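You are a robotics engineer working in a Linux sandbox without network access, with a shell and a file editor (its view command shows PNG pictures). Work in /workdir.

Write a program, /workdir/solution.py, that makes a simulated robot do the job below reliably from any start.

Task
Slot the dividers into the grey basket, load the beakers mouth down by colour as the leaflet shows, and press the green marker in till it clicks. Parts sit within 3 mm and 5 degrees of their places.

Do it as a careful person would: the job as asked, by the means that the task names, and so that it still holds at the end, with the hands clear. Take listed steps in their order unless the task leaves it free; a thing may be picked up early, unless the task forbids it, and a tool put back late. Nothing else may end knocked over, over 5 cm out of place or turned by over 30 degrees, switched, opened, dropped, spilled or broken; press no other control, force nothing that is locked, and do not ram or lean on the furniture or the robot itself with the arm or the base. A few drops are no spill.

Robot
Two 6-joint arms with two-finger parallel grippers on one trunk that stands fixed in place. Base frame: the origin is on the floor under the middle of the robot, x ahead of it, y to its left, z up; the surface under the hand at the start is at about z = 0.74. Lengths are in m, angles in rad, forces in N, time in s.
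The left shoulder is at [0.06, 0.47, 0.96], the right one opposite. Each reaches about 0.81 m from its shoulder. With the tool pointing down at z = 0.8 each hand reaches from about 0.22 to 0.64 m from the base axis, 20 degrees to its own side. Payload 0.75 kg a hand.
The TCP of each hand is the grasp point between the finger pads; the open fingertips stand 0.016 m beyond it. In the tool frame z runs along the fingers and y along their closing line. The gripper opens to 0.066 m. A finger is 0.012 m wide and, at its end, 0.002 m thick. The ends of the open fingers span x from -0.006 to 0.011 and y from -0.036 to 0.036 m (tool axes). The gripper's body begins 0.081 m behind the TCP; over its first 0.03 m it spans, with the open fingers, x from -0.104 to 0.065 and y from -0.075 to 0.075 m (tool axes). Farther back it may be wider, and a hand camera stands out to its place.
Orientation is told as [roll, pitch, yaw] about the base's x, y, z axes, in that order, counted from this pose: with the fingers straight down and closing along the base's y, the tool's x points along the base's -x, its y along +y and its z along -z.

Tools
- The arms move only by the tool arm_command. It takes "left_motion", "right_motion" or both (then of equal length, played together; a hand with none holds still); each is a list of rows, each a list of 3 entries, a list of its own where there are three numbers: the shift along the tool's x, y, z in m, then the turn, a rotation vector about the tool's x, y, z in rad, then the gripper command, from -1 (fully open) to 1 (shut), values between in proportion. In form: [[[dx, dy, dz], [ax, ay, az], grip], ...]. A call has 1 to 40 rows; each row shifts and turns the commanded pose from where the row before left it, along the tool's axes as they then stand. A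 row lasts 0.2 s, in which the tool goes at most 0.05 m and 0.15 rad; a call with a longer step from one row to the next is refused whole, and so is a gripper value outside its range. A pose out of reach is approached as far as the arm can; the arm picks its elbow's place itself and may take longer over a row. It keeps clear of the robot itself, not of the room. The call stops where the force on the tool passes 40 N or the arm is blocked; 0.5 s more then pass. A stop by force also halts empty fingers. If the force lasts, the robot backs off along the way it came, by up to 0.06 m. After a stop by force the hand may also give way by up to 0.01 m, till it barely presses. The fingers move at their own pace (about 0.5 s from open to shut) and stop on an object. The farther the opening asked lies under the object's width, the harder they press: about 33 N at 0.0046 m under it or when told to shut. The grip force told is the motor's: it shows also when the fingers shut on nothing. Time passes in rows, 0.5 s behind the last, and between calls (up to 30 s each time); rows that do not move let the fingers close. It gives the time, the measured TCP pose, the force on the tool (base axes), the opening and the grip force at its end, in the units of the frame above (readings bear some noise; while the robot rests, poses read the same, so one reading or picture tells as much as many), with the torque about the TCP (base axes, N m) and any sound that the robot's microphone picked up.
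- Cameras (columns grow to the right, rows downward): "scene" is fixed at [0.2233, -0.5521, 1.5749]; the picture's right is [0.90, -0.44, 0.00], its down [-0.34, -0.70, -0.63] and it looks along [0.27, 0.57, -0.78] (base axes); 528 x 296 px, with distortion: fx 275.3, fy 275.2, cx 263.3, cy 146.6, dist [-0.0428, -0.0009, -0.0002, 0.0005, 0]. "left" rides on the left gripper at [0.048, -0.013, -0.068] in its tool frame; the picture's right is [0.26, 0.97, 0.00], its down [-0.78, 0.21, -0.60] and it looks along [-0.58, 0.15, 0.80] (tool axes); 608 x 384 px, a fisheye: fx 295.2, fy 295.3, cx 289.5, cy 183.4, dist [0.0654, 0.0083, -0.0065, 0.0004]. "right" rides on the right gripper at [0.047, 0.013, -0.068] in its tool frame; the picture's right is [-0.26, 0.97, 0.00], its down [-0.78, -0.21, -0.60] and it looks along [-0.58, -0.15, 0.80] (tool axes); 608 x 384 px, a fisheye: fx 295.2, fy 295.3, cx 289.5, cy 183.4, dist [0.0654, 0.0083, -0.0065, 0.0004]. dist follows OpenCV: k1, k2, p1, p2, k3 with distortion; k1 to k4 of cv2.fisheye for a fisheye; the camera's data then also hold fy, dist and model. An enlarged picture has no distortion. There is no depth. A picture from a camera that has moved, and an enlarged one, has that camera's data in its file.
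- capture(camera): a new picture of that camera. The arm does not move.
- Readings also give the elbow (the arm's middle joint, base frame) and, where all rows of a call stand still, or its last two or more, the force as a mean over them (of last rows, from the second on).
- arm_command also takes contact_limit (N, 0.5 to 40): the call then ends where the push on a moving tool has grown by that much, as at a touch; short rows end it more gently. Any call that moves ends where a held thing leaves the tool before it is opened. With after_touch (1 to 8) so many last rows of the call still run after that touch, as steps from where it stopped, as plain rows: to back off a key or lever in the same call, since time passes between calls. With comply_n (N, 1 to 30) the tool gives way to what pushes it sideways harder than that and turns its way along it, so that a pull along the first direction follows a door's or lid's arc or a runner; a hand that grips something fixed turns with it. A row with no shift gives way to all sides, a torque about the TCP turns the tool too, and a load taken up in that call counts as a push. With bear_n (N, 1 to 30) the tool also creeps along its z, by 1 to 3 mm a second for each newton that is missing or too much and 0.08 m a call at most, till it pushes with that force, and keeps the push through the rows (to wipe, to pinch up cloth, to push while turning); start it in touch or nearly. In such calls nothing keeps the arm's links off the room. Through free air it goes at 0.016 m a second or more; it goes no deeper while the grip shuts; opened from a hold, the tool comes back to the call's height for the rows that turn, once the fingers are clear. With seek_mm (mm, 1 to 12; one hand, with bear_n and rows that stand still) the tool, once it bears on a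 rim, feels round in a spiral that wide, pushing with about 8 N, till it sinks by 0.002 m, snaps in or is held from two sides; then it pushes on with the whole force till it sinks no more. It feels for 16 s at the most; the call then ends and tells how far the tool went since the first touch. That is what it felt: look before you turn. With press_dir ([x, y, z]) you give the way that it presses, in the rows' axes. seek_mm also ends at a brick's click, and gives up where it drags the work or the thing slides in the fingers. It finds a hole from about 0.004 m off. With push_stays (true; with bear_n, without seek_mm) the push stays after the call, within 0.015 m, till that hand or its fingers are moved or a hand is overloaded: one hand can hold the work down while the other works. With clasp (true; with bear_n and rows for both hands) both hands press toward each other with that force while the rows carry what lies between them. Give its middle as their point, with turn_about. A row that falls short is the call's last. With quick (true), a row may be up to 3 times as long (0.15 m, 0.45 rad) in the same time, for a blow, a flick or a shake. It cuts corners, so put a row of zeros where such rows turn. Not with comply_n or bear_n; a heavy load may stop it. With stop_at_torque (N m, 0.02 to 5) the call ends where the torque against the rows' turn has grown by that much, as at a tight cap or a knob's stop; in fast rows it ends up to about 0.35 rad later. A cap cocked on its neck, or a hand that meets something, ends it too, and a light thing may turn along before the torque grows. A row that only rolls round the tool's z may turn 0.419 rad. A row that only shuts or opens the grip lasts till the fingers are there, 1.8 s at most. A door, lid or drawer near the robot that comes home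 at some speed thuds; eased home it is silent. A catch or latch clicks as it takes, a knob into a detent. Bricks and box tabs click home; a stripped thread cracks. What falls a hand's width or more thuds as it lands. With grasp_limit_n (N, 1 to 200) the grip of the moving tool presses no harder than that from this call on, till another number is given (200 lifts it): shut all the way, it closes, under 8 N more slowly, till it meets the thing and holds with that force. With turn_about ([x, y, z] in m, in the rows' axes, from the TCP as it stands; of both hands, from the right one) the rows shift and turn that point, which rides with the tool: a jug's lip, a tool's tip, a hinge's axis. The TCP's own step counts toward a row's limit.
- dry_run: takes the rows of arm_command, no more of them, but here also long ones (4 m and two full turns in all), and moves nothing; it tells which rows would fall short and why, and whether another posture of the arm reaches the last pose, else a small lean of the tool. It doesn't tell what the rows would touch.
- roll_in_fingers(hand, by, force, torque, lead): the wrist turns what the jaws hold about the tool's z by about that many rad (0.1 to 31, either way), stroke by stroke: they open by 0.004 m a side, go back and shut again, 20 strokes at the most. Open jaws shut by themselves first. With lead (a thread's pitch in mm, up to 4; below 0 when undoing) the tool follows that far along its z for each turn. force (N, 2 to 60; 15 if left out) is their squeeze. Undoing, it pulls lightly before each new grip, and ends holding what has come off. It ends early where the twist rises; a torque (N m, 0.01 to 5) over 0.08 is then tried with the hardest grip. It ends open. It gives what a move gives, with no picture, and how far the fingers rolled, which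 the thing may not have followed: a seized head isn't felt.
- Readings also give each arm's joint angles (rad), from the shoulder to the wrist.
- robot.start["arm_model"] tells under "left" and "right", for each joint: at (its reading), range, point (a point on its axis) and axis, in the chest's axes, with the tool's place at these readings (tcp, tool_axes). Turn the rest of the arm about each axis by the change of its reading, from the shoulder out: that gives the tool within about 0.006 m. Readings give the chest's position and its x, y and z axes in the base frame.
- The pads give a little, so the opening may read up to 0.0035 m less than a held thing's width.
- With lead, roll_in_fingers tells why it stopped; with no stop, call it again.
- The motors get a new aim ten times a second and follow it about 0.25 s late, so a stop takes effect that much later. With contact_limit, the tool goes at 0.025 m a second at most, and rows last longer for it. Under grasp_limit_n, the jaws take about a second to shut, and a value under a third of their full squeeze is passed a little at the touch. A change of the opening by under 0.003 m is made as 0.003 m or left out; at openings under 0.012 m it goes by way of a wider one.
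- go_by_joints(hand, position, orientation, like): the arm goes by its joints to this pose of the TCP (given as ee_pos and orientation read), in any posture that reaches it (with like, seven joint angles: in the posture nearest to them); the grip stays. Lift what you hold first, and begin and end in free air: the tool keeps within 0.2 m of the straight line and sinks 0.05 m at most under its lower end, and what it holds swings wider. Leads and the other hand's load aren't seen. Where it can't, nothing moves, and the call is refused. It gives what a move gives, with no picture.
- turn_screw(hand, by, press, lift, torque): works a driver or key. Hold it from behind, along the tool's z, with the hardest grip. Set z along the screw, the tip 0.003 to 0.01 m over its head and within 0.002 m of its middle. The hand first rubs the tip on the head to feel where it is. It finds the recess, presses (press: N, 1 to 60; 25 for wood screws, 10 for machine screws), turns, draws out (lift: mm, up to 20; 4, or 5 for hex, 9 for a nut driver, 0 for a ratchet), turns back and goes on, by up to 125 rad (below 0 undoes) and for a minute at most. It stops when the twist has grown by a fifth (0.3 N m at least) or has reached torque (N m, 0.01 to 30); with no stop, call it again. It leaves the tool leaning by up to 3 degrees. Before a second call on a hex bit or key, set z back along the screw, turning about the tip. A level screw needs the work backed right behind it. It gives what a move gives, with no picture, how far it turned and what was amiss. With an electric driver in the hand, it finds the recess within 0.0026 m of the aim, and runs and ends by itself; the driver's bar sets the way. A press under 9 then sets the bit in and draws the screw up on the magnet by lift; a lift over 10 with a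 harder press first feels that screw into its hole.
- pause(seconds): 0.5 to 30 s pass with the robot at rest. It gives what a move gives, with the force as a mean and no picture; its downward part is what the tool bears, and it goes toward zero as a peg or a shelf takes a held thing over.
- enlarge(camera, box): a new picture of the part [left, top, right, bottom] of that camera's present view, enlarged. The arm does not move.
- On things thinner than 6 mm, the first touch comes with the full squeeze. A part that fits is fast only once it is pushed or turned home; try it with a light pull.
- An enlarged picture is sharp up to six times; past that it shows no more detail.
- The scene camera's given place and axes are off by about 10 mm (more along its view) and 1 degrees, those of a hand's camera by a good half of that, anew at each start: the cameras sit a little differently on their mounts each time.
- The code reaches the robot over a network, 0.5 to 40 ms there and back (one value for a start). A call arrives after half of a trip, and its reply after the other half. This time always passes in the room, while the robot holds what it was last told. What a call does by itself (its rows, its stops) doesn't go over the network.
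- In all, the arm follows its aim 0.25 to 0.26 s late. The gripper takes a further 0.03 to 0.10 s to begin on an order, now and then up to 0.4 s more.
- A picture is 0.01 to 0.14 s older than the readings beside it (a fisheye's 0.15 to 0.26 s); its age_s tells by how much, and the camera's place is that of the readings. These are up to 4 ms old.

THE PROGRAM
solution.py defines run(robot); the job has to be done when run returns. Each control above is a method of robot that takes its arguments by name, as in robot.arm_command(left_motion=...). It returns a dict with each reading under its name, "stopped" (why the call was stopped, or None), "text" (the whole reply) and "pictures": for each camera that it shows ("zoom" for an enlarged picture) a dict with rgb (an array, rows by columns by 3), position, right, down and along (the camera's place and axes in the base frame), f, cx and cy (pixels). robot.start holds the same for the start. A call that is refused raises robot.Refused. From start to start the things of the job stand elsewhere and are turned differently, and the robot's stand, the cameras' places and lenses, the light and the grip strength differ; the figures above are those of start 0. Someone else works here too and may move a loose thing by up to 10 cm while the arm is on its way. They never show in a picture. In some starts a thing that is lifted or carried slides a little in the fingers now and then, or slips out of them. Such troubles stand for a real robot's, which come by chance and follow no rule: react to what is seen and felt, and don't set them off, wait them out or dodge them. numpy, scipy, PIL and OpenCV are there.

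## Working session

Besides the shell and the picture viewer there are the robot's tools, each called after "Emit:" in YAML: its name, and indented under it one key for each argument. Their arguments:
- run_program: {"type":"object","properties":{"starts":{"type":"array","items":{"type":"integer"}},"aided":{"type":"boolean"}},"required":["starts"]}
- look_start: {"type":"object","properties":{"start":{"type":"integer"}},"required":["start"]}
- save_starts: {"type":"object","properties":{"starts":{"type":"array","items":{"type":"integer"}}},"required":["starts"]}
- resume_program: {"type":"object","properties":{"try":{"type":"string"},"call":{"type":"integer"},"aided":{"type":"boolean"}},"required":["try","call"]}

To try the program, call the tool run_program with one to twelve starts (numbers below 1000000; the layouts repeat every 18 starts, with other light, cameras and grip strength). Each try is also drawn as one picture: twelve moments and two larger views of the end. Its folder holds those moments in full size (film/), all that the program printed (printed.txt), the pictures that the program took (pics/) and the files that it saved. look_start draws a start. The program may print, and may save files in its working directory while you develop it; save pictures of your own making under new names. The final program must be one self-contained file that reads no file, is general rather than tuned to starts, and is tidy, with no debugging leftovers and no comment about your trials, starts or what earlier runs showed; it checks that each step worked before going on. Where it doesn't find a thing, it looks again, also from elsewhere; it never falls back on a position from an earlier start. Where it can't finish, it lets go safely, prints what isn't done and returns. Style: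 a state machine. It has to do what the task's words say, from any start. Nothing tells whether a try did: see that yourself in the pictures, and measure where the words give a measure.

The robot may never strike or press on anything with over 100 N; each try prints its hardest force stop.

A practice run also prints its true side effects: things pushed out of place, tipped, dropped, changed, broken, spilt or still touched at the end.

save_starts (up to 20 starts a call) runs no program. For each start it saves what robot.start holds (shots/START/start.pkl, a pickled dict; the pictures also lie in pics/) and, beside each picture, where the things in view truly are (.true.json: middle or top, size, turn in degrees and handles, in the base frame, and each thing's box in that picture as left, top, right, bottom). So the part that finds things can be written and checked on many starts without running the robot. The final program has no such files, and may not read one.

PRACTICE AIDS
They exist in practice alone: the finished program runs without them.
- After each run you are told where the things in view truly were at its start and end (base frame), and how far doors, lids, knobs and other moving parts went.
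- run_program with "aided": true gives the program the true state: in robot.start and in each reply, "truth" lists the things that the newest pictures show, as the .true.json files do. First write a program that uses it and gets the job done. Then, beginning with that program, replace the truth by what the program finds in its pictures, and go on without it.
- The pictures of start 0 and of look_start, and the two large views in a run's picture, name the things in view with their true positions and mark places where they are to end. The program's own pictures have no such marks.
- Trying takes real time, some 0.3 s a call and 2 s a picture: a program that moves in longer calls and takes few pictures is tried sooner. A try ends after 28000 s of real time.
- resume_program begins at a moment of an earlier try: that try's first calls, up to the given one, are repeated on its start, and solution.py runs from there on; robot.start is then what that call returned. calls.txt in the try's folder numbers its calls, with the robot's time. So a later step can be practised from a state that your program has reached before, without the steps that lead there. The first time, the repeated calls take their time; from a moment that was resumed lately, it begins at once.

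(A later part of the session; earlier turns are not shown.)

```bash
cd /workdir; cat src/p1*.py src/p2*.py
```

```text
"""Slots four dividers into the basket, loads nine beakers by colour and presses the marker home.

The joint readings are only roughly right, so every grasp and every insertion is aimed with the
camera of the hand that does it: models of the parts are fitted to the edges in its pictures.
"""
import collections
import enum
import functools
import itertools

import cv2
import numpy as np
from scipy.spatial.transform import Rotation

# ----------------------------------------------------------------------------------------------
# Dimensions (m)
# ----------------------------------------------------------------------------------------------

TABLE = 0.74

# Basket frame: origin on the table under the middle of the floor, the marker's boss towards -y.
BASKET_HALF = np.array([0.1175, 0.110])
WALL = 0.007
RIM = 0.052
FLOOR = 0.006
GRID_PITCH = np.array([0.015, 0.014])
GRID_HOLE = np.array([0.0098, 0.0089])
CELL_PITCH = np.array([0.075, 0.070])
BOSS = np.array([[-0.015, -0.136, 0.0], [0.015, -0.110, RIM]])
SOCKET = np.array([0.0, -0.123, RIM])
SOCKET_RADIUS = 0.00475

# Divider frame: origin in the middle of the lower edge, x along it, z up.
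DIVIDER_LENGTH = {'black': 0.219, 'white': 0.204}
DIVIDER_PITCH = {'black': 0.075, 'white': 0.070}
DIVIDER_HEIGHT = 0.044
DIVIDER_THICKNESS = 0.004
STAND_HALF = np.array([0.085, 0.100])
STAND_PITCH = 0.052
STAND_FLOOR = 0.006

# Beaker and marker frames: origin in the middle of the mouth or of the cap's underside, z up.
BEAKER_PROFILE = ((0.02845, 0.0), (0.0256, 0.056), (0.0238, 0.072), (0.02265, 0.0865), (0.0216, 0.088))
CAP_PROFILE = ((0.011, 0.0), (0.011, 0.013), (0.009, 0.015))
PIN_LENGTH = 0.010
BLOCK_HEIGHT = 0.014

# The point between the pads at which things are held, in the tool's frame.
PINCH = np.array([0.0015, 0.0, 0.011])

UP = np.array([0.0, 0.0, 1.0])
TOOL_DOWN = np.diag([-1.0, 1.0, -1.0])
HALF_TURN = np.diag([-1.0, -1.0, 1.0, 1.0])


# ----------------------------------------------------------------------------------------------
# Rigid transforms
# ----------------------------------------------------------------------------------------------

def pose(rotation=None, position=(0, 0, 0)):
    T = np.eye(4)
    if rotation is not None:
        T[:3, :3] = rotation
    T[:3, 3] = position
    return T


def shift(*vector):
    return pose(None, np.ravel(vector))


def inverse(T):
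    return pose(T[:3, :3].T, -T[:3, :3].T @ T[:3, 3])


def rot(vector):
    return Rotation.from_rotvec(np.array(vector, float)).as_matrix()


def rotvec(R):
    return Rotation.from_matrix(R[:3, :3]).as_rotvec()


def small_pose(x):
    """The pose of a 6-vector: shift, then rotation vector."""
    return pose(rot(x[3:6]), x[:3])


def pose_vector(T):
    return np.r_[T[:3, 3], rotvec(T)]


def flat_pose(x, y, yaw, z=TABLE):
    return pose(rot([0, 0, yaw]), [x, y, z])


def yaw_of(T):
    return np.arctan2(T[1, 0], T[0, 0])


def lean_of(T):
    return np.arccos(np.clip(T[2, 2], -1, 1))


def apply(T, points):
    return np.asarray(points) @ T[:3, :3].T + T[:3, 3]


def unit(v):
    return v / (np.linalg.norm(v, axis=-1, keepdims=True) + 1e-12)


def wrap(angle, period=2 * np.pi):
    return (angle + period / 2) % period - period / 2


def heading(angle):
    return np.stack([np.cos(angle), np.sin(angle), np.zeros_like(angle, float)], -1)


def turn(angle):
    return pose(rot(angle * UP))


def levelled(T, z=TABLE):
    return flat_pose(T[0, 3], T[1, 3], yaw_of(T), z)


def about(pivot, T):
    """The motion T, taken about a pivot instead of the origin."""
    return shift(pivot) @ T @ shift(-np.asarray(pivot))


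def between(a, b, share):
    """The pose at a share of the straight way from a to b."""
    return pose(rot(rotvec(b @ inverse(a)) * share) @ a[:3, :3], a[:3, 3] + share * (b[:3, 3] - a[:3, 3]))


def tool_pose(point, yaw, tilt):
    """The pinch at a point, the fingers swung by tilt from straight down towards yaw and closing across that."""
    R = rot([0, 0, yaw]) @ rot([0, -tilt, 0]) @ TOOL_DOWN
    return pose(R, point - R @ PINCH)


def box_corners(box):
    return np.array(list(itertools.product(*np.transpose(box))))


# ----------------------------------------------------------------------------------------------
# Pictures and edge models
# ----------------------------------------------------------------------------------------------

def lookup(image, uv):
    """Interpolated values of an image at any array of pixel positions."""
    flat = np.float32(uv).reshape(-1, 2)
    count = len(flat)
    grid = np.zeros((-(-count // 1024) * 1024 + 1024, 2), np.float32)
    grid[:count] = flat
    values = cv2.remap(image, grid.reshape(-1, 1024, 2), None, cv2.INTER_LINEAR, borderMode=cv2.BORDER_REPLICATE)
    return values.reshape((-1,) + image.shape[2:])[:count].reshape(uv.shape[:-1] + image.shape[2:])


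class View:
    """A picture, its lens, the camera's pose and a mask of the pixels that are not to be used."""

    def __init__(self, picture):
        self.rgb = picture['rgb']
        self.size = np.array(self.rgb.shape[1::-1])
        self.focal = np.array([picture['f'], picture.get('fy', picture['f'])])
        self.centre = np.array([picture['cx'], picture['cy']])
        self.lens = picture.get('model')
        self.dist = picture.get('dist')
        axes = np.transpose([picture['right'], picture['down'], picture['along']])
        self.pose = pose(Rotation.from_matrix(axes).as_matrix(), picture['position'])
        self.log_rgb = np.log(cv2.GaussianBlur(np.float32(self.rgb), (0, 0), 0.7) + 8)
        self.grey = np.log(cv2.GaussianBlur(np.float32(self.rgb).mean(2), (0, 0), 0.7) + 15)
        self.blocked = np.zeros(self.rgb.shape[:2], np.uint8)

    def colours(self):
        return Colours(self)

    def _stretch(self, t):
        k, t2 = self.dist, t * t
        if self.lens == 'fisheye':
            return 1 + t2 * (k[0] + t2 * (k[1] + t2 * (k[2] + t2 * k[3])))
        return 1 + np.minimum(t2, 2) * (k[0] + np.minimum(t2, 2) * k[1]) if self.lens else 1

    def project(self, points):
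        """Pixels of points given in the camera's frame."""
        r = np.hypot(points[..., 0], points[..., 1]) + 1e-12
        if self.lens == 'fisheye':
            t = np.minimum(np.arctan2(r, points[..., 2]), 1.8)
        else:
            t = r / np.maximum(points[..., 2], 1e-4)
        return points[..., :2] * (t * self._stretch(t) / r)[..., None] * self.focal + self.centre

    def rays(self, uv):
        """Unit directions of pixels, in the camera's frame."""
        xy = (np.asarray(uv, float) - self.centre) / self.focal
        r = np.linalg.norm(xy, axis=-1, keepdims=True) + 1e-12
        t = r
        for _ in range(8):
            t = r / self._stretch(t)
        angle = t if self.lens == 'fisheye' else np.arctan(t)
        return np.concatenate([xy / r * np.sin(angle), np.cos(angle)], -1)

    def pixels_of(self, points):
        """Pixels of points given in the base frame."""
        return self.project(apply(inverse(self.pose), points))

    def ground(self, uv, z):
        """Where pixels meet the level plane at height z, in the base frame."""
        rays = self.rays(uv) @ self.pose[:3, :3].T
        return self.pose[:3, 3] + rays * ((z - self.pose[2, 3]) / np.minimum(rays[..., 2:], -1e-3))

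    def overlooks(self, point):
        """Whether a point is near enough, and seen steeply enough, for the view to be trusted about it."""
        way = self.pose[:3, 3] - point
        return np.linalg.norm(way) < min(0.55, way[2] / 0.4)

    def inside(self, uv, margin=4):
        return np.all((uv >= margin) & (uv < self.size - 1 - margin), -1)

    def usable(self, uv):
        return self.inside(uv) & (lookup(self.blocked, uv) == 0)

    def outline(self, points):
        """Mask of the convex hull of points given in the camera's frame."""
        i, j = np.triu_indices(len(points), 1)
        steps = np.linspace(0, 1, 9)[:, None, None]
        dense = (points[i] + steps * (points[j] - points[i])).reshape(-1, 3)
        dense = dense[dense[:, 2] > 0.003]
        mask = np.zeros_like(self.blocked)
        if len(dense) > 2:
            cv2.fillConvexPoly(mask, cv2.convexHull(np.int32(np.clip(self.project(dense), -4000, 4000))), 255)
        return mask

    def block(self, mask, margin=4):
        disc = cv2.getStructuringElement(cv2.MORPH_ELLIPSE, (2 * margin + 1,) * 2)
        self.blocked |= cv2.dilate(np.uint8(mask > 0) * 255, disc)


class Edges:
    """Sample points on the edges of a part, in its own frame.

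    Each has a direction, the normal of the face that must look at the camera (or zeros), the way to
    its brighter side (or zeros) and a weight for telling the right match from a wrong one.
    """

    def __init__(self, rows=None):
        self.rows = np.zeros((0, 13)) if rows is None else rows

    point = property(lambda self: self.rows[:, 0:3])
    along = property(lambda self: self.rows[:, 3:6])
    face = property(lambda self: self.rows[:, 6:9])
    bright = property(lambda self: self.rows[:, 9:12])
    weight = property(lambda self: self.rows[:, 12])

    def __len__(self):
        return len(self.rows)

    def __getitem__(self, index):
        return Edges(self.rows[index])

    def __add__(self, other):
        return Edges(np.vstack([self.rows, other.rows]))

    def moved(self, T):
        turned = [v @ T[:3, :3].T for v in (self.along, self.face, self.bright)]
        return Edges(np.column_stack([apply(T, self.point), *turned, self.weight]))

    def line(self, a, b, step, face=(0, 0, 0), bright=(0, 0, 0), weight=1.0):
        a, b = np.array(a, float), np.array(b, float)
        count = max(1, round(np.linalg.norm(b - a) / step))
        points = a + (np.arange(count)[:, None] + 0.5) / count * (b - a)
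        rest = np.tile(np.r_[unit(b - a), face, bright, weight], (count, 1))
        self.rows = np.vstack([self.rows, np.hstack([points, rest])])

    def add(self, points, along, bright=(0, 0, 0), weight=1.0):
        rows = np.zeros((len(points), 13))
        rows[:, 0:3], rows[:, 3:6], rows[:, 9:12], rows[:, 12] = points, along, bright, weight
        self.rows = np.vstack([self.rows, rows])

    def rectangle(self, centre, u, v, step, face, outside=0, weight=1.0):
        """Sides of centre +-u +-v; outside is 1 if the outside is the brighter, -1 if the darker."""
        centre, u, v = (np.array(x, float) for x in (centre, u, v))
        for out, side in ((u, v), (-u, v), (v, u), (-v, u)):
            self.line(centre + out - side, centre + out + side, step, face, outside * unit(out), weight)

    def arc(self, radius, z, angles, outside=0):
        out = heading(angles)
        self.add(radius * out + z * UP, heading(angles + np.pi / 2), outside * out)


def edge_frames(view, edges, T):
    """Pixels of the edges, their normals towards the brighter side, and which have such a side."""
    placed = edges.moved(T)
    uv = view.project(placed.point)
    tangent = unit(view.project(placed.point + 1e-4 * placed.along) - uv)
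    normal = tangent[:, ::-1] * [-1, 1]
    side = ((view.project(placed.point + 1e-4 * placed.bright) - uv) * normal).sum(1)
    return uv, normal * np.where(side < 0, -1, 1)[:, None], edges.bright.any(1)


def find_steps(image, uv, normal, signed, span, enough):
    """Offset and strength of the nearest good step in the image along each normal."""
    offsets = np.arange(-span - 1.5, span + 1.6, 0.5)
    line = uv[:, None] + normal[:, None] * offsets[:, None]
    tangent = (normal[:, ::-1] * [-1, 1])[:, None]
    profile = sum(lookup(image, line + k * tangent) for k in (-1.3, 0, 1.3)) / 3
    slope, offsets = profile[:, 3:] - profile[:, :-3], offsets[1:-2] + 0.25
    slope = np.where(signed[:, None], slope, np.abs(slope))
    peak = (slope[:, 1:-1] >= slope[:, :-2]) & (slope[:, 1:-1] > slope[:, 2:])
    merit = peak * np.clip(slope[:, 1:-1], 0, enough) * np.exp(-0.5 * (offsets[1:-1] / span) ** 2)
    rows, best = np.arange(len(uv)), merit.argmax(1) + 1
    before, top, after = (slope[rows, best + k] for k in (-1, 0, 1))
    fine = 0.25 * (before - after) / np.minimum(before - 2 * top + after, -1e-9)
    return offsets[best] + np.clip(fine, -0.5, 0.5), np.where(merit.max(1) > 0, top, 0)


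def pose_jacobian(view, points, normal, T):
    """Change of the points' pixels along their normals with a small motion in the part's frame."""
    uv = view.project(apply(T, points))
    slope = np.stack([((view.project(apply(T, points + 1e-5 * e)) - uv) * normal).sum(1) for e in np.eye(3)], 1) / 1e-5
    return np.hstack([slope, np.cross(points, slope)])


class Fit:
    """A part's pose in the camera's frame, how sure it is, and the share of edges that matched."""

    def __init__(self, T, information, match, count):
        self.T, self.information, self.match, self.count = T, information, match, count


def sureness(*sigma):
    """The information matrix of a pose with these doubts along and about its axes."""
    return np.diag(np.array(sigma, float) ** -2)


def fit_edges(view, shape, T, sigma, spans, image=None, faint=0.025, enough=0.2):
    """Refines the pose T of a part in the camera's frame; sigma tells how far T may be off.

    shape(T) gives the edges that are to be seen at a pose.
    """
    image = view.grey if image is None else image
    start, prior = T, sureness(*sigma) if np.ndim(sigma) == 1 else sigma
    information, match, count = np.zeros((6, 6)), 0.0, 0
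    for span in spans:
        edges = shape(T)
        if len(edges) < 8:
            return Fit(T, np.zeros((6, 6)), 0.0, 0)
        uv, normal, signed = edge_frames(view, edges, T)
        offset, strength = find_steps(image, uv, normal, signed, span, enough)
        target, found = uv + normal * offset[:, None], strength > faint
        for _ in range(4):
            error = ((target - view.project(apply(T, edges.point))) * normal).sum(1)
            weight = found / (1 + (error / (0.3 * span)) ** 2) ** 2 / max(0.6, 0.4 * span) ** 2
            J = pose_jacobian(view, edges.point, normal, T)
            information = J.T @ (J * weight[:, None])
            pull = J.T @ (weight * error) - prior @ pose_vector(inverse(start) @ T)
            T = T @ small_pose(np.linalg.solve(information + prior, pull))
        good = found & (np.abs(error) < 0.8 * view.focal[0] / 300)
        match, count = good @ edges.weight / edges.weight.sum(), int(good.sum())
    return Fit(T, information, match, count)


def search_edges(view, edges, T, moves, blur, image=None, enough=0.15):
    """Scores poses T @ move by the contrast that they put under the edges."""
    image = cv2.GaussianBlur(view.grey if image is None else image, (0, 0), blur)
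    slopes = np.dstack([cv2.Sobel(image, cv2.CV_32F, *d) for d in ((1, 0), (0, 1))]) * blur * 0.31
    slopes[view.blocked > 0] = 0
    slopes[[0, -1]] = slopes[:, [0, -1]] = 0
    _, normal, signed = edge_frames(view, edges, T)
    scores = []
    for chunk in np.array_split(T @ moves, 1 + len(moves) * len(edges) // 200000):
        points = np.einsum('kij,nj->kni', chunk[:, :3, :3], edges.point) + chunk[:, None, :3, 3]
        slope = lookup(slopes, view.project(points))
        across = (slope * normal).sum(-1)
        sideways = np.abs((slope * normal[:, ::-1] * [-1, 1]).sum(-1))
        merit = np.clip(np.where(signed, across, np.abs(across)) - sideways, -enough, enough)
        scores.append(merit @ edges.weight / edges.weight.sum() / enough)
    return np.concatenate(scores)


def level_moves(reach, step, swing=0.0, swing_step=1.0):
    """A lattice of shifts and turns in a part's level plane."""
    ticks = np.arange(-round(reach / step), round(reach / step) + 1) * step
    turns = np.arange(-round(swing / swing_step), round(swing / swing_step) + 1) * swing_step
    x, y, yaw = (m.ravel() for m in np.meshgrid(ticks, ticks, turns))
    moves = np.tile(np.eye(4), (len(x), 1, 1))
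    moves[:, :3, :3] = rot(np.outer(yaw, UP))
    moves[:, 0, 3], moves[:, 1, 3] = x, y
    return moves


def best_apart(moves, scores, count, distance):
    """The best moves that lie at least some way from each other."""
    chosen, scores = [], scores.copy()
    for _ in range(count):
        best = scores.argmax()
        if scores[best] == -np.inf:
            break
        chosen.append(moves[best])
        scores[np.linalg.norm(moves[:, :3, 3] - moves[best, :3, 3], axis=1) < distance] = -np.inf
    return chosen


class Plan:
    """A view laid out on a level plane of the base frame: rows along x, columns along y."""

    def __init__(self, view, z, low=(0.10, -0.70), high=(0.95, 0.85), step=0.004):
        self.low, self.step = np.array(low), step
        x, y = np.meshgrid(*(np.arange(a, b, step) for a, b in zip(low, high)), indexing='ij')
        points = apply(inverse(view.pose), np.dstack([x, y, np.full_like(x, z)]))
        self.uv = view.project(points)
        self.seen = view.usable(self.uv) & (points[..., 2] > 0.02)

    def of(self, image):
        return lookup(image, self.uv) * self.seen

    def match(self, image, template, half, yaws, count, apart, least):
        """Best (x, y, yaw) for a pattern template(x, y) of the given half size."""
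        ticks = np.arange(-round(half / self.step), round(half / self.step) + 1) * self.step
        x, y = np.meshgrid(ticks, ticks, indexing='ij')
        scores = []
        for yaw in yaws:
            kernel = np.float32(template(x * np.cos(yaw) + y * np.sin(yaw), y * np.cos(yaw) - x * np.sin(yaw)))
            kernel /= kernel[kernel > 0].sum()
            scores.append(cv2.filter2D(np.float32(image), -1, kernel, borderType=cv2.BORDER_CONSTANT))
        best, which = np.max(scores, 0), np.argmax(scores, 0)
        cells = [tuple(np.int32((spot - self.low) / self.step + 0.5)) for spot in self.peaks(best, count, apart, least)]
        return [(*(self.low + np.array(cell) * self.step), yaws[which[cell]]) for cell in cells]

    def peaks(self, score, count, apart, least):
        """The (x, y) of the highest scores that lie some way apart."""
        score, found = np.float32(score).copy(), []
        while len(found) < count and score.max() > least:
            i, j = np.unravel_index(score.argmax(), score.shape)
            found.append(self.low + np.array([i, j]) * self.step)
            cv2.circle(score, (int(j), int(i)), round(apart / self.step), -1e9, -1)
        return found


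class Colours:
    """A view's colours, taken against the table's so that light and colour cast drop out."""

    def __init__(self, view):
        rgb = view.log_rgb
        level = rgb.mean(2)
        plain = (np.ptp(rgb, axis=2) < 0.4) & (view.blocked == 0)
        plain &= level >= np.percentile(level[plain], 75) if plain.any() else True
        table = np.median(rgb[plain], 0) if plain.any() else np.full(3, 5.2)
        self.level = level - table.mean()
        red, green, blue = np.moveaxis(rgb - table, 2, 0)
        self.strength = {'red': red - np.maximum(green, blue) - np.abs(green - blue),
                         'yellow': np.minimum(red, green + 0.2) - blue,
                         'blue': blue - red,
                         'green': green - np.maximum(red, blue)}
        self.vivid = np.ptp(rgb - table, axis=2)
        self.cold = blue - red
        light = cv2.GaussianBlur(np.float32(view.rgb / (np.exp(table) - 8)) ** 1.5, (0, 0), 0.7)
        red, green, blue = np.moveaxis(light, 2, 0)
        self.excess = {'red': red - green, 'yellow': green - blue, 'blue': blue - red, 'green': green - red}

    def mask(self, colour):
        """The pixels that have a colour, also where glare makes it pale."""
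        strength = self.strength[colour] / {'red': 0.35, 'yellow': 0.8, 'blue': 0.55, 'green': 0.22}[colour]
        return (strength > 1) | ((strength > 0.3) & (self.excess[colour] > 0.36))


def brink_lengths(view, lines):
    """For some lines on the table, the length along which a view shows table behind and darker ground before them."""
    y = np.arange(-0.3, 0.45, 0.01)
    sides = [np.column_stack([np.full_like(y, x), y, 0 * y]) for x in (0.005, -0.005, -0.02)]
    uv = view.pixels_of(np.einsum('kij,snj->skni', lines[:, :3, :3], np.array(sides)) + lines[:, None, :3, 3])
    behind, *before = lookup(view.colours.level, uv)
    return 0.01 * (view.usable(uv).all(0) & (behind > -0.3) & (np.max(before, 0) < behind - 0.18)).sum(1)


# ----------------------------------------------------------------------------------------------
# The fingers, as the hand's own camera sees them
# ----------------------------------------------------------------------------------------------

# One finger in the tool's frame, y counted outwards from the tip's inner face.
FINGER_LINES = (((0.01399, 0.01397, -0.01246), (0.00842, 0.00239, 0.01453)),
                ((0.00485, 0.0001, 0.01544), (-0.00355, 0.0001, 0.01462)),
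                ((-0.00179, 0.00021, 0.01349), (-0.02196, 0.00583, -0.04258)))
FINGER_HULLS = (((0.007, 0, 0.016), (0.007, 0.0025, 0.016), (-0.003, 0, 0.016), (0.015, 0.016, -0.016),
                 (0.016, 0.003, -0.016), (-0.026, 0.007, -0.05), (-0.026, 0.03, -0.05), (0.018, 0.03, -0.05)),
                tuple((x, y, z) for x, z in ((0.015, -0.016), (0.024, -0.028), (0.027, -0.037), (0.022, -0.05),
                                             (0.02, -0.075), (-0.026, -0.075), (-0.026, -0.05))
                      for y in (0.005, 0.016 if z > -0.02 else 0.03)))


def finger_points(points, side, gap):
    return (np.array(points) + [0, gap / 2, 0]) * [1, side, 1]


def block_fingers(view, mount, gap):
    for side in (-1, 1):
        for hull in FINGER_HULLS:
            view.block(view.outline(apply(inverse(mount), finger_points(hull, side, gap))), 5)


def finger_edges(gap):
    edges = Edges()
    for side in (-1, 1):
        for line, step, out in zip(FINGER_LINES, (0.002, 0.0011, 0.0024), ((0, side, 1), UP, (-1, -side, 0))):
            a, b = finger_points(line, side, gap)
            edges.line(a + 0.08 * (b - a), b - 0.08 * (b - a), step, bright=out)
    return edges


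def fit_mount(view, nominal, gap):
    """The tool's pose in the camera's frame, from the outline of the open fingers."""
    edges, T = finger_edges(gap), inverse(nominal)
    ticks = np.arange(-12, 13) * 0.001
    moves = np.array([shift(nominal[:3, :3] @ [x, y, 1.8 * z]) for x, y, z in itertools.product(ticks, repeat=3)])
    T = T @ moves[search_edges(view, edges, T, moves, 1.8, enough=0.6).argmax()]
    return fit_edges(view, lambda T: edges, T, [0.004] * 3 + [0.008] * 3, (4, 2.5, 1.5, 1.5), faint=0.1, enough=0.6)
```

```bash
cd /workdir; cat src/p5*.py
```

```text
# ----------------------------------------------------------------------------------------------
# Planning
# ----------------------------------------------------------------------------------------------

# A finger's cross-sections in the tool's frame: z, its span along x and how far it stands out from the pad.
FINGER_SECTIONS = ((0.016, -0.004, 0.008, 0.0025), (0.002, -0.007, 0.011, 0.008), (-0.012, -0.011, 0.015, 0.014),
                   (-0.025, -0.016, 0.023, 0.019), (-0.037, -0.020, 0.027, 0.024), (-0.06, -0.026, 0.022, 0.03))
HAND_BODY = np.array([(x, y, z) for x, z in ((0.055, -0.063), (0.065, -0.077)) for y in np.linspace(-0.04, 0.04, 5)]
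                     + [(x, y, -0.081) for x in (-0.033, 0, 0.033) for y in np.linspace(-0.075, 0.075, 7)]
                     + [(x, y, -0.097) for x in (-0.104, -0.07) for y in (-0.028, 0, 0.028)])
TALLEST = TABLE + FLOOR + BEAKER_PROFILE[-1][1]
RELAY_COST = 3.0
BASKET_LEEWAY = (0.042, 0.42)


class Seat:
    """The place of one part, in the basket's frame."""

    def __init__(self, name, T):
        self.name, self.T = name, T

    def error(self, part, basket):
        """How far the part's middle is from its place here, and by what angle it is turned from that."""
        T = inverse(basket.T @ self.T) @ part.T
        spin = 0 if isinstance(part, Round) else wrap(yaw_of(T), np.pi)
        return np.linalg.norm(apply(T, part.middle) - part.middle), np.hypot(lean_of(T), spin)

    def holds(self, part, basket):
        return part.name == self.name and not part.unfinished and all(np.less(self.error(part, basket), part.tolerance))


SEATS = ([Seat('black divider', flat_pose(0, k * CELL_PITCH[1], 0, FLOOR)) for k in (0.5, -0.5)]
         + [Seat('white divider', flat_pose(k * CELL_PITCH[0], 0, np.pi / 2, FLOOR)) for k in (0.5, -0.5)]
         + [Seat(colour + ' beaker', flat_pose(*(CELL_PITCH * [column, row]), 0, FLOOR))
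            for colour, row in (('blue', 1), ('yellow', 0), ('red', -1)) for column in (-1, 0, 1)]
         + [Seat('green marker', shift(SOCKET))])


class Move:
    """One carry: the tool's pose in the part's frame, and the part's poses where it is taken and where it goes.

    It ends in a seat or on the table, and is final if the part is to stay there.
    """

    def __init__(self, arm, part, grasp, start, end, seat=None, final=False):
        self.arm, self.part, self.grasp, self.start, self.end = arm, part, grasp, start, end
        self.seat, self.final, self.opening, self.width = seat, final, part.opening, part.width


def hand_points(gap):
    fingers = [(x, side * (gap / 2 + y), z) for z, back, front, thick in FINGER_SECTIONS
               for x in np.linspace(back, front, 3) for y in (thick / 6, thick / 2, thick) for side in (-1, 1)]
    return np.vstack([fingers, HAND_BODY])


def hand_room(poses, gap, obstacles):
    """How far the hand stays from the table and the obstacles at each of some poses."""
    points = np.einsum('kij,nj->kni', poses[:, :3, :3], hand_points(gap)) + poses[:, None, :3, 3]
    room = points[..., 2] - TABLE
    for part in obstacles:
        corners = part.corners(0.025)
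        near = np.all((points > corners.min(0)) & (points < corners.max(0)), -1)
        room[near] = np.minimum(room[near], part.clearance(points[near]))
    return room.min(1)


def shortfall(value, wanted):
    return np.maximum(1 - value / wanted, 0) ** 2


def stance_costs(arm, poses, gap, obstacles, spare=0.0):
    """How awkward it is to work at each of an array of tool poses; infinite where it cannot be done."""
    slack = np.minimum(arm.chain.slack(poses) - spare, arm.chain.slack(shift(0, 0, 0.055) @ poses))
    roll, bend, spin = arm.chain.posture(poses)
    room = np.zeros(slack.shape)
    room[slack >= 0] = hand_room(poses[slack >= 0], gap, obstacles)
    tilt = np.arccos(np.clip(-poses[..., 2, 2], -1, 1))
    cost = ((tilt / 0.5) ** 2 + 0.1 * spin ** 2 + 0.5 * roll ** 2 + shortfall(bend, 0.8)
            + 0.8 * shortfall(slack, 0.025) + 3 * shortfall(room, 0.012))
    return np.where(room > 0.0025, cost, np.inf)


class Stances:
    """The best way for an arm to hold a part at a pose, for each of some grasps."""

    def __init__(self, arm, part, T, obstacles, grasps=None, spare=0.0):
        self.arm, self.part = arm, part
        self.grasps = np.array([tool_pose(part.pinch, 0, tilt) for tilt in part.tilts] if grasps is None else grasps)
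        turned = np.array([T @ turn(angle) for angle in part.turns])
        costs = stance_costs(arm, turned @ self.grasps[:, None], part.opening, [p for p in obstacles if p is not part], spare)
        self.cost, self.poses = costs.min(1), turned[costs.argmin(1)]

    def cost_to(self, end):
        return np.min(self.cost + end.cost)

    def move_to(self, end, seat, final):
        k = np.argmin(self.cost + end.cost)
        return Move(self.arm, self.part, self.grasps[k], self.poses[k], end.poses[k], seat, final)


def needed_tilt(arm, points):
    """About how far the hand must be tilted to reach some points."""
    distance = np.linalg.norm((points - arm.chain.shoulder)[..., :2], axis=-1)
    return np.arcsin(np.clip((distance - 0.582) / WRIST_TO_TCP, 0, 1))


@functools.cache
def seat_grasps(seat):
    """Tool poses in the basket's frame that hold a divider in its seat, or the marker beside the loaded beakers."""
    kind = Divider if 'divider' in seat.name else Marker
    poses = np.array([seat.T @ turn(angle) @ tool_pose(kind.pinch, 0, tilt) for tilt in kind.tilts for angle in kind.turns])
    basket = shift(TABLE * UP)
    load = [Beaker('red', basket @ other.T) for other in SEATS if 'beaker' in other.name and kind is Marker]
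    return poses[hand_room(basket @ poses, kind.opening, load + [Basket(basket)]) > 0.003]


def wall_grasps():
    """Tool poses in the basket's frame, and openings, that pinch the top of a wall or the boss."""
    x, y = BASKET_HALF - WALL / 2
    spots = ([(side * x, along, np.pi / 2, 0.024) for side in (-1, 1) for along in (-0.07, 0, 0.07)]
             + [(along, side * y, 0, 0.024) for side in (-1, 1) for along in (-0.075, 0.075)]
             + [(0, y, 0, 0.024), (0, SOCKET[1] - 0.002, np.pi / 2, 0.048)])
    return [(np.array([tool_pose(np.array([x, y, RIM - 0.008]), yaw + back, tilt)
                       for back in (0, np.pi) for tilt in np.arange(-2, 7) * 0.1]), gap) for x, y, yaw, gap in spots]


class Planner:
    """Chooses which hand takes which part where, and where the basket should stand for that."""

    def __init__(self, scene):
        self.scene = scene

    def stances(self, arm, part, T, grasps=None):
        spare = 0.006 if isinstance(part, Marker) else 0.0
        return Stances(arm, part, T, self.scene.parts, grasps, spare)

    def takes(self, arm, part):
        """Ways to take a part where it is; a divider just out of reach is taken with a slight lean."""
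        T = part.T
        stances = self.stances(arm, part, T)
        if isinstance(part, Divider) and stances.cost.min() > 3:
            side = np.sign(apply(inverse(T), arm.chain.shoulder)[1])
            for lean in np.arange(1, 10) * 0.03:
                leant = self.stances(arm, part, T @ about(part.pinch, pose(rot([-side * lean, 0, 0]))))
                better = leant.cost + 20 * lean < stances.cost
                stances.cost[better], stances.poses[better] = leant.cost[better] + 20 * lean, leant.poses[better]
        return stances

    def stops(self, beaker, count):
        """Places to stand a beaker for a while: empty cells and spots on the bare table. Pairs of pose and seat."""
        scene = self.scene
        cells = [(scene.basket.T @ seat.T, seat) for seat in SEATS if 'beaker' in seat.name]
        trodden = np.array(scene.trodden)[:, 1]
        grid = np.array([(x, y, TABLE + 0.01) for x in np.arange(0.24, 0.5, 0.02)
                         for y in np.arange(trodden.min(), trodden.max() + 0.01, 0.02)])
        room = np.min([other.clearance(grid) for other in scene.parts if other is not beaker], 0)
        score = np.linalg.norm(grid[:, :2] - [0.33, 0], axis=1) + 0.3 * shortfall(room, 0.09)
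        score[(room < 0.055) | (scene.inset(grid) < 0.05)] = np.inf
        spots = best_apart(np.array([flat_pose(x, y, 0) for x, y, _ in grid]), -score, count, 0.035)
        return [cell for cell in cells if not scene.occupant(cell[0], beaker)] + [(T, None) for T in spots]

    def next_move(self, parts, seats):
        """The first carry of the easiest way to bring parts to seats, with a stop on the way if need be."""
        scene, sample = self.scene, parts[0]
        takes = {(arm, part): self.takes(arm, part) for arm in scene.arms for part in parts}
        puts = {(arm, part, seat): self.stances(arm, part, scene.basket.T @ seat.T)
                for arm in scene.arms for part in parts for seat in seats}
        stops = [({arm: Stances(arm, sample, T, scene.parts) for arm in scene.arms}, cell)
                 for T, cell in (self.stops(None, 6) if isinstance(sample, Beaker) else [])]

        def best_way(part, seat):
            ways = [(takes[arm, part].cost_to(puts[arm, part, seat]), takes[arm, part], puts[arm, part, seat], seat, True)
                    for arm in scene.arms]
            ways += [(RELAY_COST + takes[first, part].cost_to(stop[first]) + stop[second].cost_to(puts[second, part, seat]),
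                      takes[first, part], stop[first], cell, False)
                     for stop, cell in stops for first, second in itertools.product(scene.arms, repeat=2) if cell is not seat]
            cost, take, *rest = min(ways, key=lambda way: way[0])
            return cost, take.move_to(*rest)

        def urgency(pair):
            part, seat = pair
            return part.handled and ways[pair][1].final, not ways[pair][1].final, self.depth(seat)

        ways = {(part, seat): best_way(part, seat) for part in parts for seat in seats}
        count = min(len(parts), len(seats))
        pairings = [list(zip(some, chosen)) for some in itertools.permutations(parts, count)
                    for chosen in itertools.combinations(seats, count)]
        pairs = min(pairings, key=lambda pairs: sum(min(ways[pair][0], 100) for pair in pairs))
        possible = [pair for pair in pairs if np.isfinite(ways[pair][0])
                    and not (isinstance(sample, Beaker) and scene.occupant(ways[pair][1].end, pair[0]))]
        return ways[max(possible, key=urgency)][1] if possible else None

    def berth(self, arm, T, liked):
        """The pose T for the part in a hand, turned the way that suits the hand, or None if no way will do."""
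        part, grasp = arm.load, inverse(arm.hold)
        obstacles = [other for other in self.scene.parts if other is not part]
        nearest = max((T @ turn(angle) for angle in part.turns), key=lambda turned: turned[:3, 0] @ liked[:3, 0])
        tool = nearest @ grasp
        if arm.chain.slack(tool) > -part.overreach and hand_room(tool[None], part.opening, obstacles)[0] > -0.002:
            return nearest
        stances = Stances(arm, part, T, obstacles, [grasp])
        return stances.poses[0] if np.isfinite(stances.cost[0]) else None

    def move_on(self, arm, seats):
        """Where the part that a hand holds can go as it is held: to one of the seats, or else to a stop."""
        scene, part = self.scene, arm.load
        places = [(scene.basket.T @ seat.T, seat, True) for seat in sorted(seats, key=self.depth, reverse=True)
                  if seat.name == part.name]
        if isinstance(part, Beaker):
            places = [place for place in places if not scene.occupant(place[0], part)]
            places += [(T, cell, False) for T, cell in self.stops(part, 25)]
        for T, *rest in places:
            stances = Stances(arm, part, T, scene.parts, [inverse(arm.hold)])
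            if np.isfinite(stances.cost[0]):
                return Move(arm, part, stances.grasps[0], part.T, stances.poses[0], *rest)
        return None

    def depth(self, seat):
        """How far a seat lies from the nearer shoulder; the far ones are filled first."""
        return min(np.linalg.norm(apply(self.scene.basket.T, seat.T[:3, 3]) - arm.chain.shoulder) for arm in self.scene.arms)

    def strains(self, baskets, seats):
        """How hard the seats are to reach with the basket at each of some poses; above 1 it is better moved."""
        left, worst = self.scene.left.chain, np.zeros(len(baskets))
        for seat in seats:
            if 'beaker' in seat.name:
                strain = np.min([needed_tilt(arm, (baskets @ seat.T)[:, :3, 3]) for arm in self.scene.arms], 0) / 0.55
            else:
                poses = baskets[:, None] @ seat_grasps(seat)
                slack = np.minimum(left.slack(poses) - 0.008, left.slack(shift(0, 0, 0.055) @ poses) - 0.002)
                tilt = np.arccos(np.clip(-poses[..., 2, 2], -1, 1))
                strain = np.where(slack > 0, tilt / 0.5 + 0.5 * shortfall(slack, 0.015), 3 - 5 * np.maximum(slack, -0.2)).min(1)
            worst = np.maximum(worst, strain)
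        return worst

    def basket_move(self, seats, least):
        """A drag that brings the seats into easier reach, if their strain is above least and there is one."""
        start, home = self.scene.basket.T, self.scene.basket_home
        now = self.strains(start[None], seats)[0]
        if now <= least:
            return None
        shifts = [(0, 0)] + list(itertools.product((0.022, BASKET_LEEWAY[0], 0.07, 0.1, 0.14), np.arange(16) * np.pi / 8))
        ways = np.array([(*way, angle) for way in shifts for angle in np.arange(-6, 7) * BASKET_LEEWAY[1] / 4])
        goals = np.array([shift(length * heading(way)) @ home @ turn(angle) for length, way, angle in ways])
        beyond = np.maximum(ways[:, 0] / BASKET_LEEWAY[0], np.abs(ways[:, 2]) / BASKET_LEEWAY[1])
        moves = inverse(start) @ goals
        costs = (np.maximum(self.strains(goals, seats), 0.6) + 2 * np.linalg.norm(moves[:, :2, 3], axis=1)
                 + 0.3 * np.abs(moves[:, 1, 0]) + (beyond > 1.01) * (0.8 + 0.2 * beyond))
        for k in np.argsort(costs)[:np.sum(costs < now - 0.1)]:
            move = self.clear_way(goals[k]) and self.drag_to(goals[k])
            if move:
                return move
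        return None

    def clear_way(self, goal):
        """Whether the basket can slide to a pose without meeting anything, going farther back or overhanging."""
        scene, start = self.scene, self.scene.basket.T
        outline = Edges()
        outline.rectangle([0, 0, 0.01], [BASKET_HALF[0], 0, 0], [0, BASKET_HALF[1], 0], 0.02, UP)
        outline = np.vstack([outline.point, box_corners([[*-BASKET_HALF, 0.01], [*BASKET_HALF, 0.01]]), box_corners(BOSS)])
        points = np.array([apply(between(start, goal, share), outline) for share in np.linspace(0, 1, 5)])
        inset = scene.inset(points).min(1)
        if points[..., 0].max() > points[0, :, 0].max() + 0.002 or inset.min() < min(0, inset[0] - 0.001):
            return False
        for part in scene.parts:
            if part is not scene.basket and not scene.in_basket(part):
                room = part.clearance(points).min(1) - (0.022 if isinstance(part, Marker) else 0)
                if room.min() < min(0.012, room[0] - 0.001):
                    return False
        return True

    def drag_to(self, goal):
        scene, best, lowest = self.scene, None, np.inf
        outside = [part for part in scene.parts if part is not scene.basket and not scene.in_basket(part)]
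        inside = [part for part in scene.parts if scene.in_basket(part)]
        for arm, (grasps, gap) in itertools.product([arm for arm in scene.arms if not arm.holds], wall_grasps()):
            costs = (stance_costs(arm, scene.basket.T @ grasps, gap, outside + inside, 0.005)
                     + stance_costs(arm, goal @ grasps, gap, outside, 0.005))
            spins = [arm.chain.posture(T @ grasps)[2] for T in (scene.basket.T, goal)]
            costs[np.abs(spins[0] - spins[1]) > 2] = np.inf
            if costs.min() < lowest:
                best, lowest = Move(arm, scene.basket, grasps[costs.argmin()], scene.basket.T, goal), costs.min()
                best.opening, best.width = gap, gap - 0.0175
        return best
```

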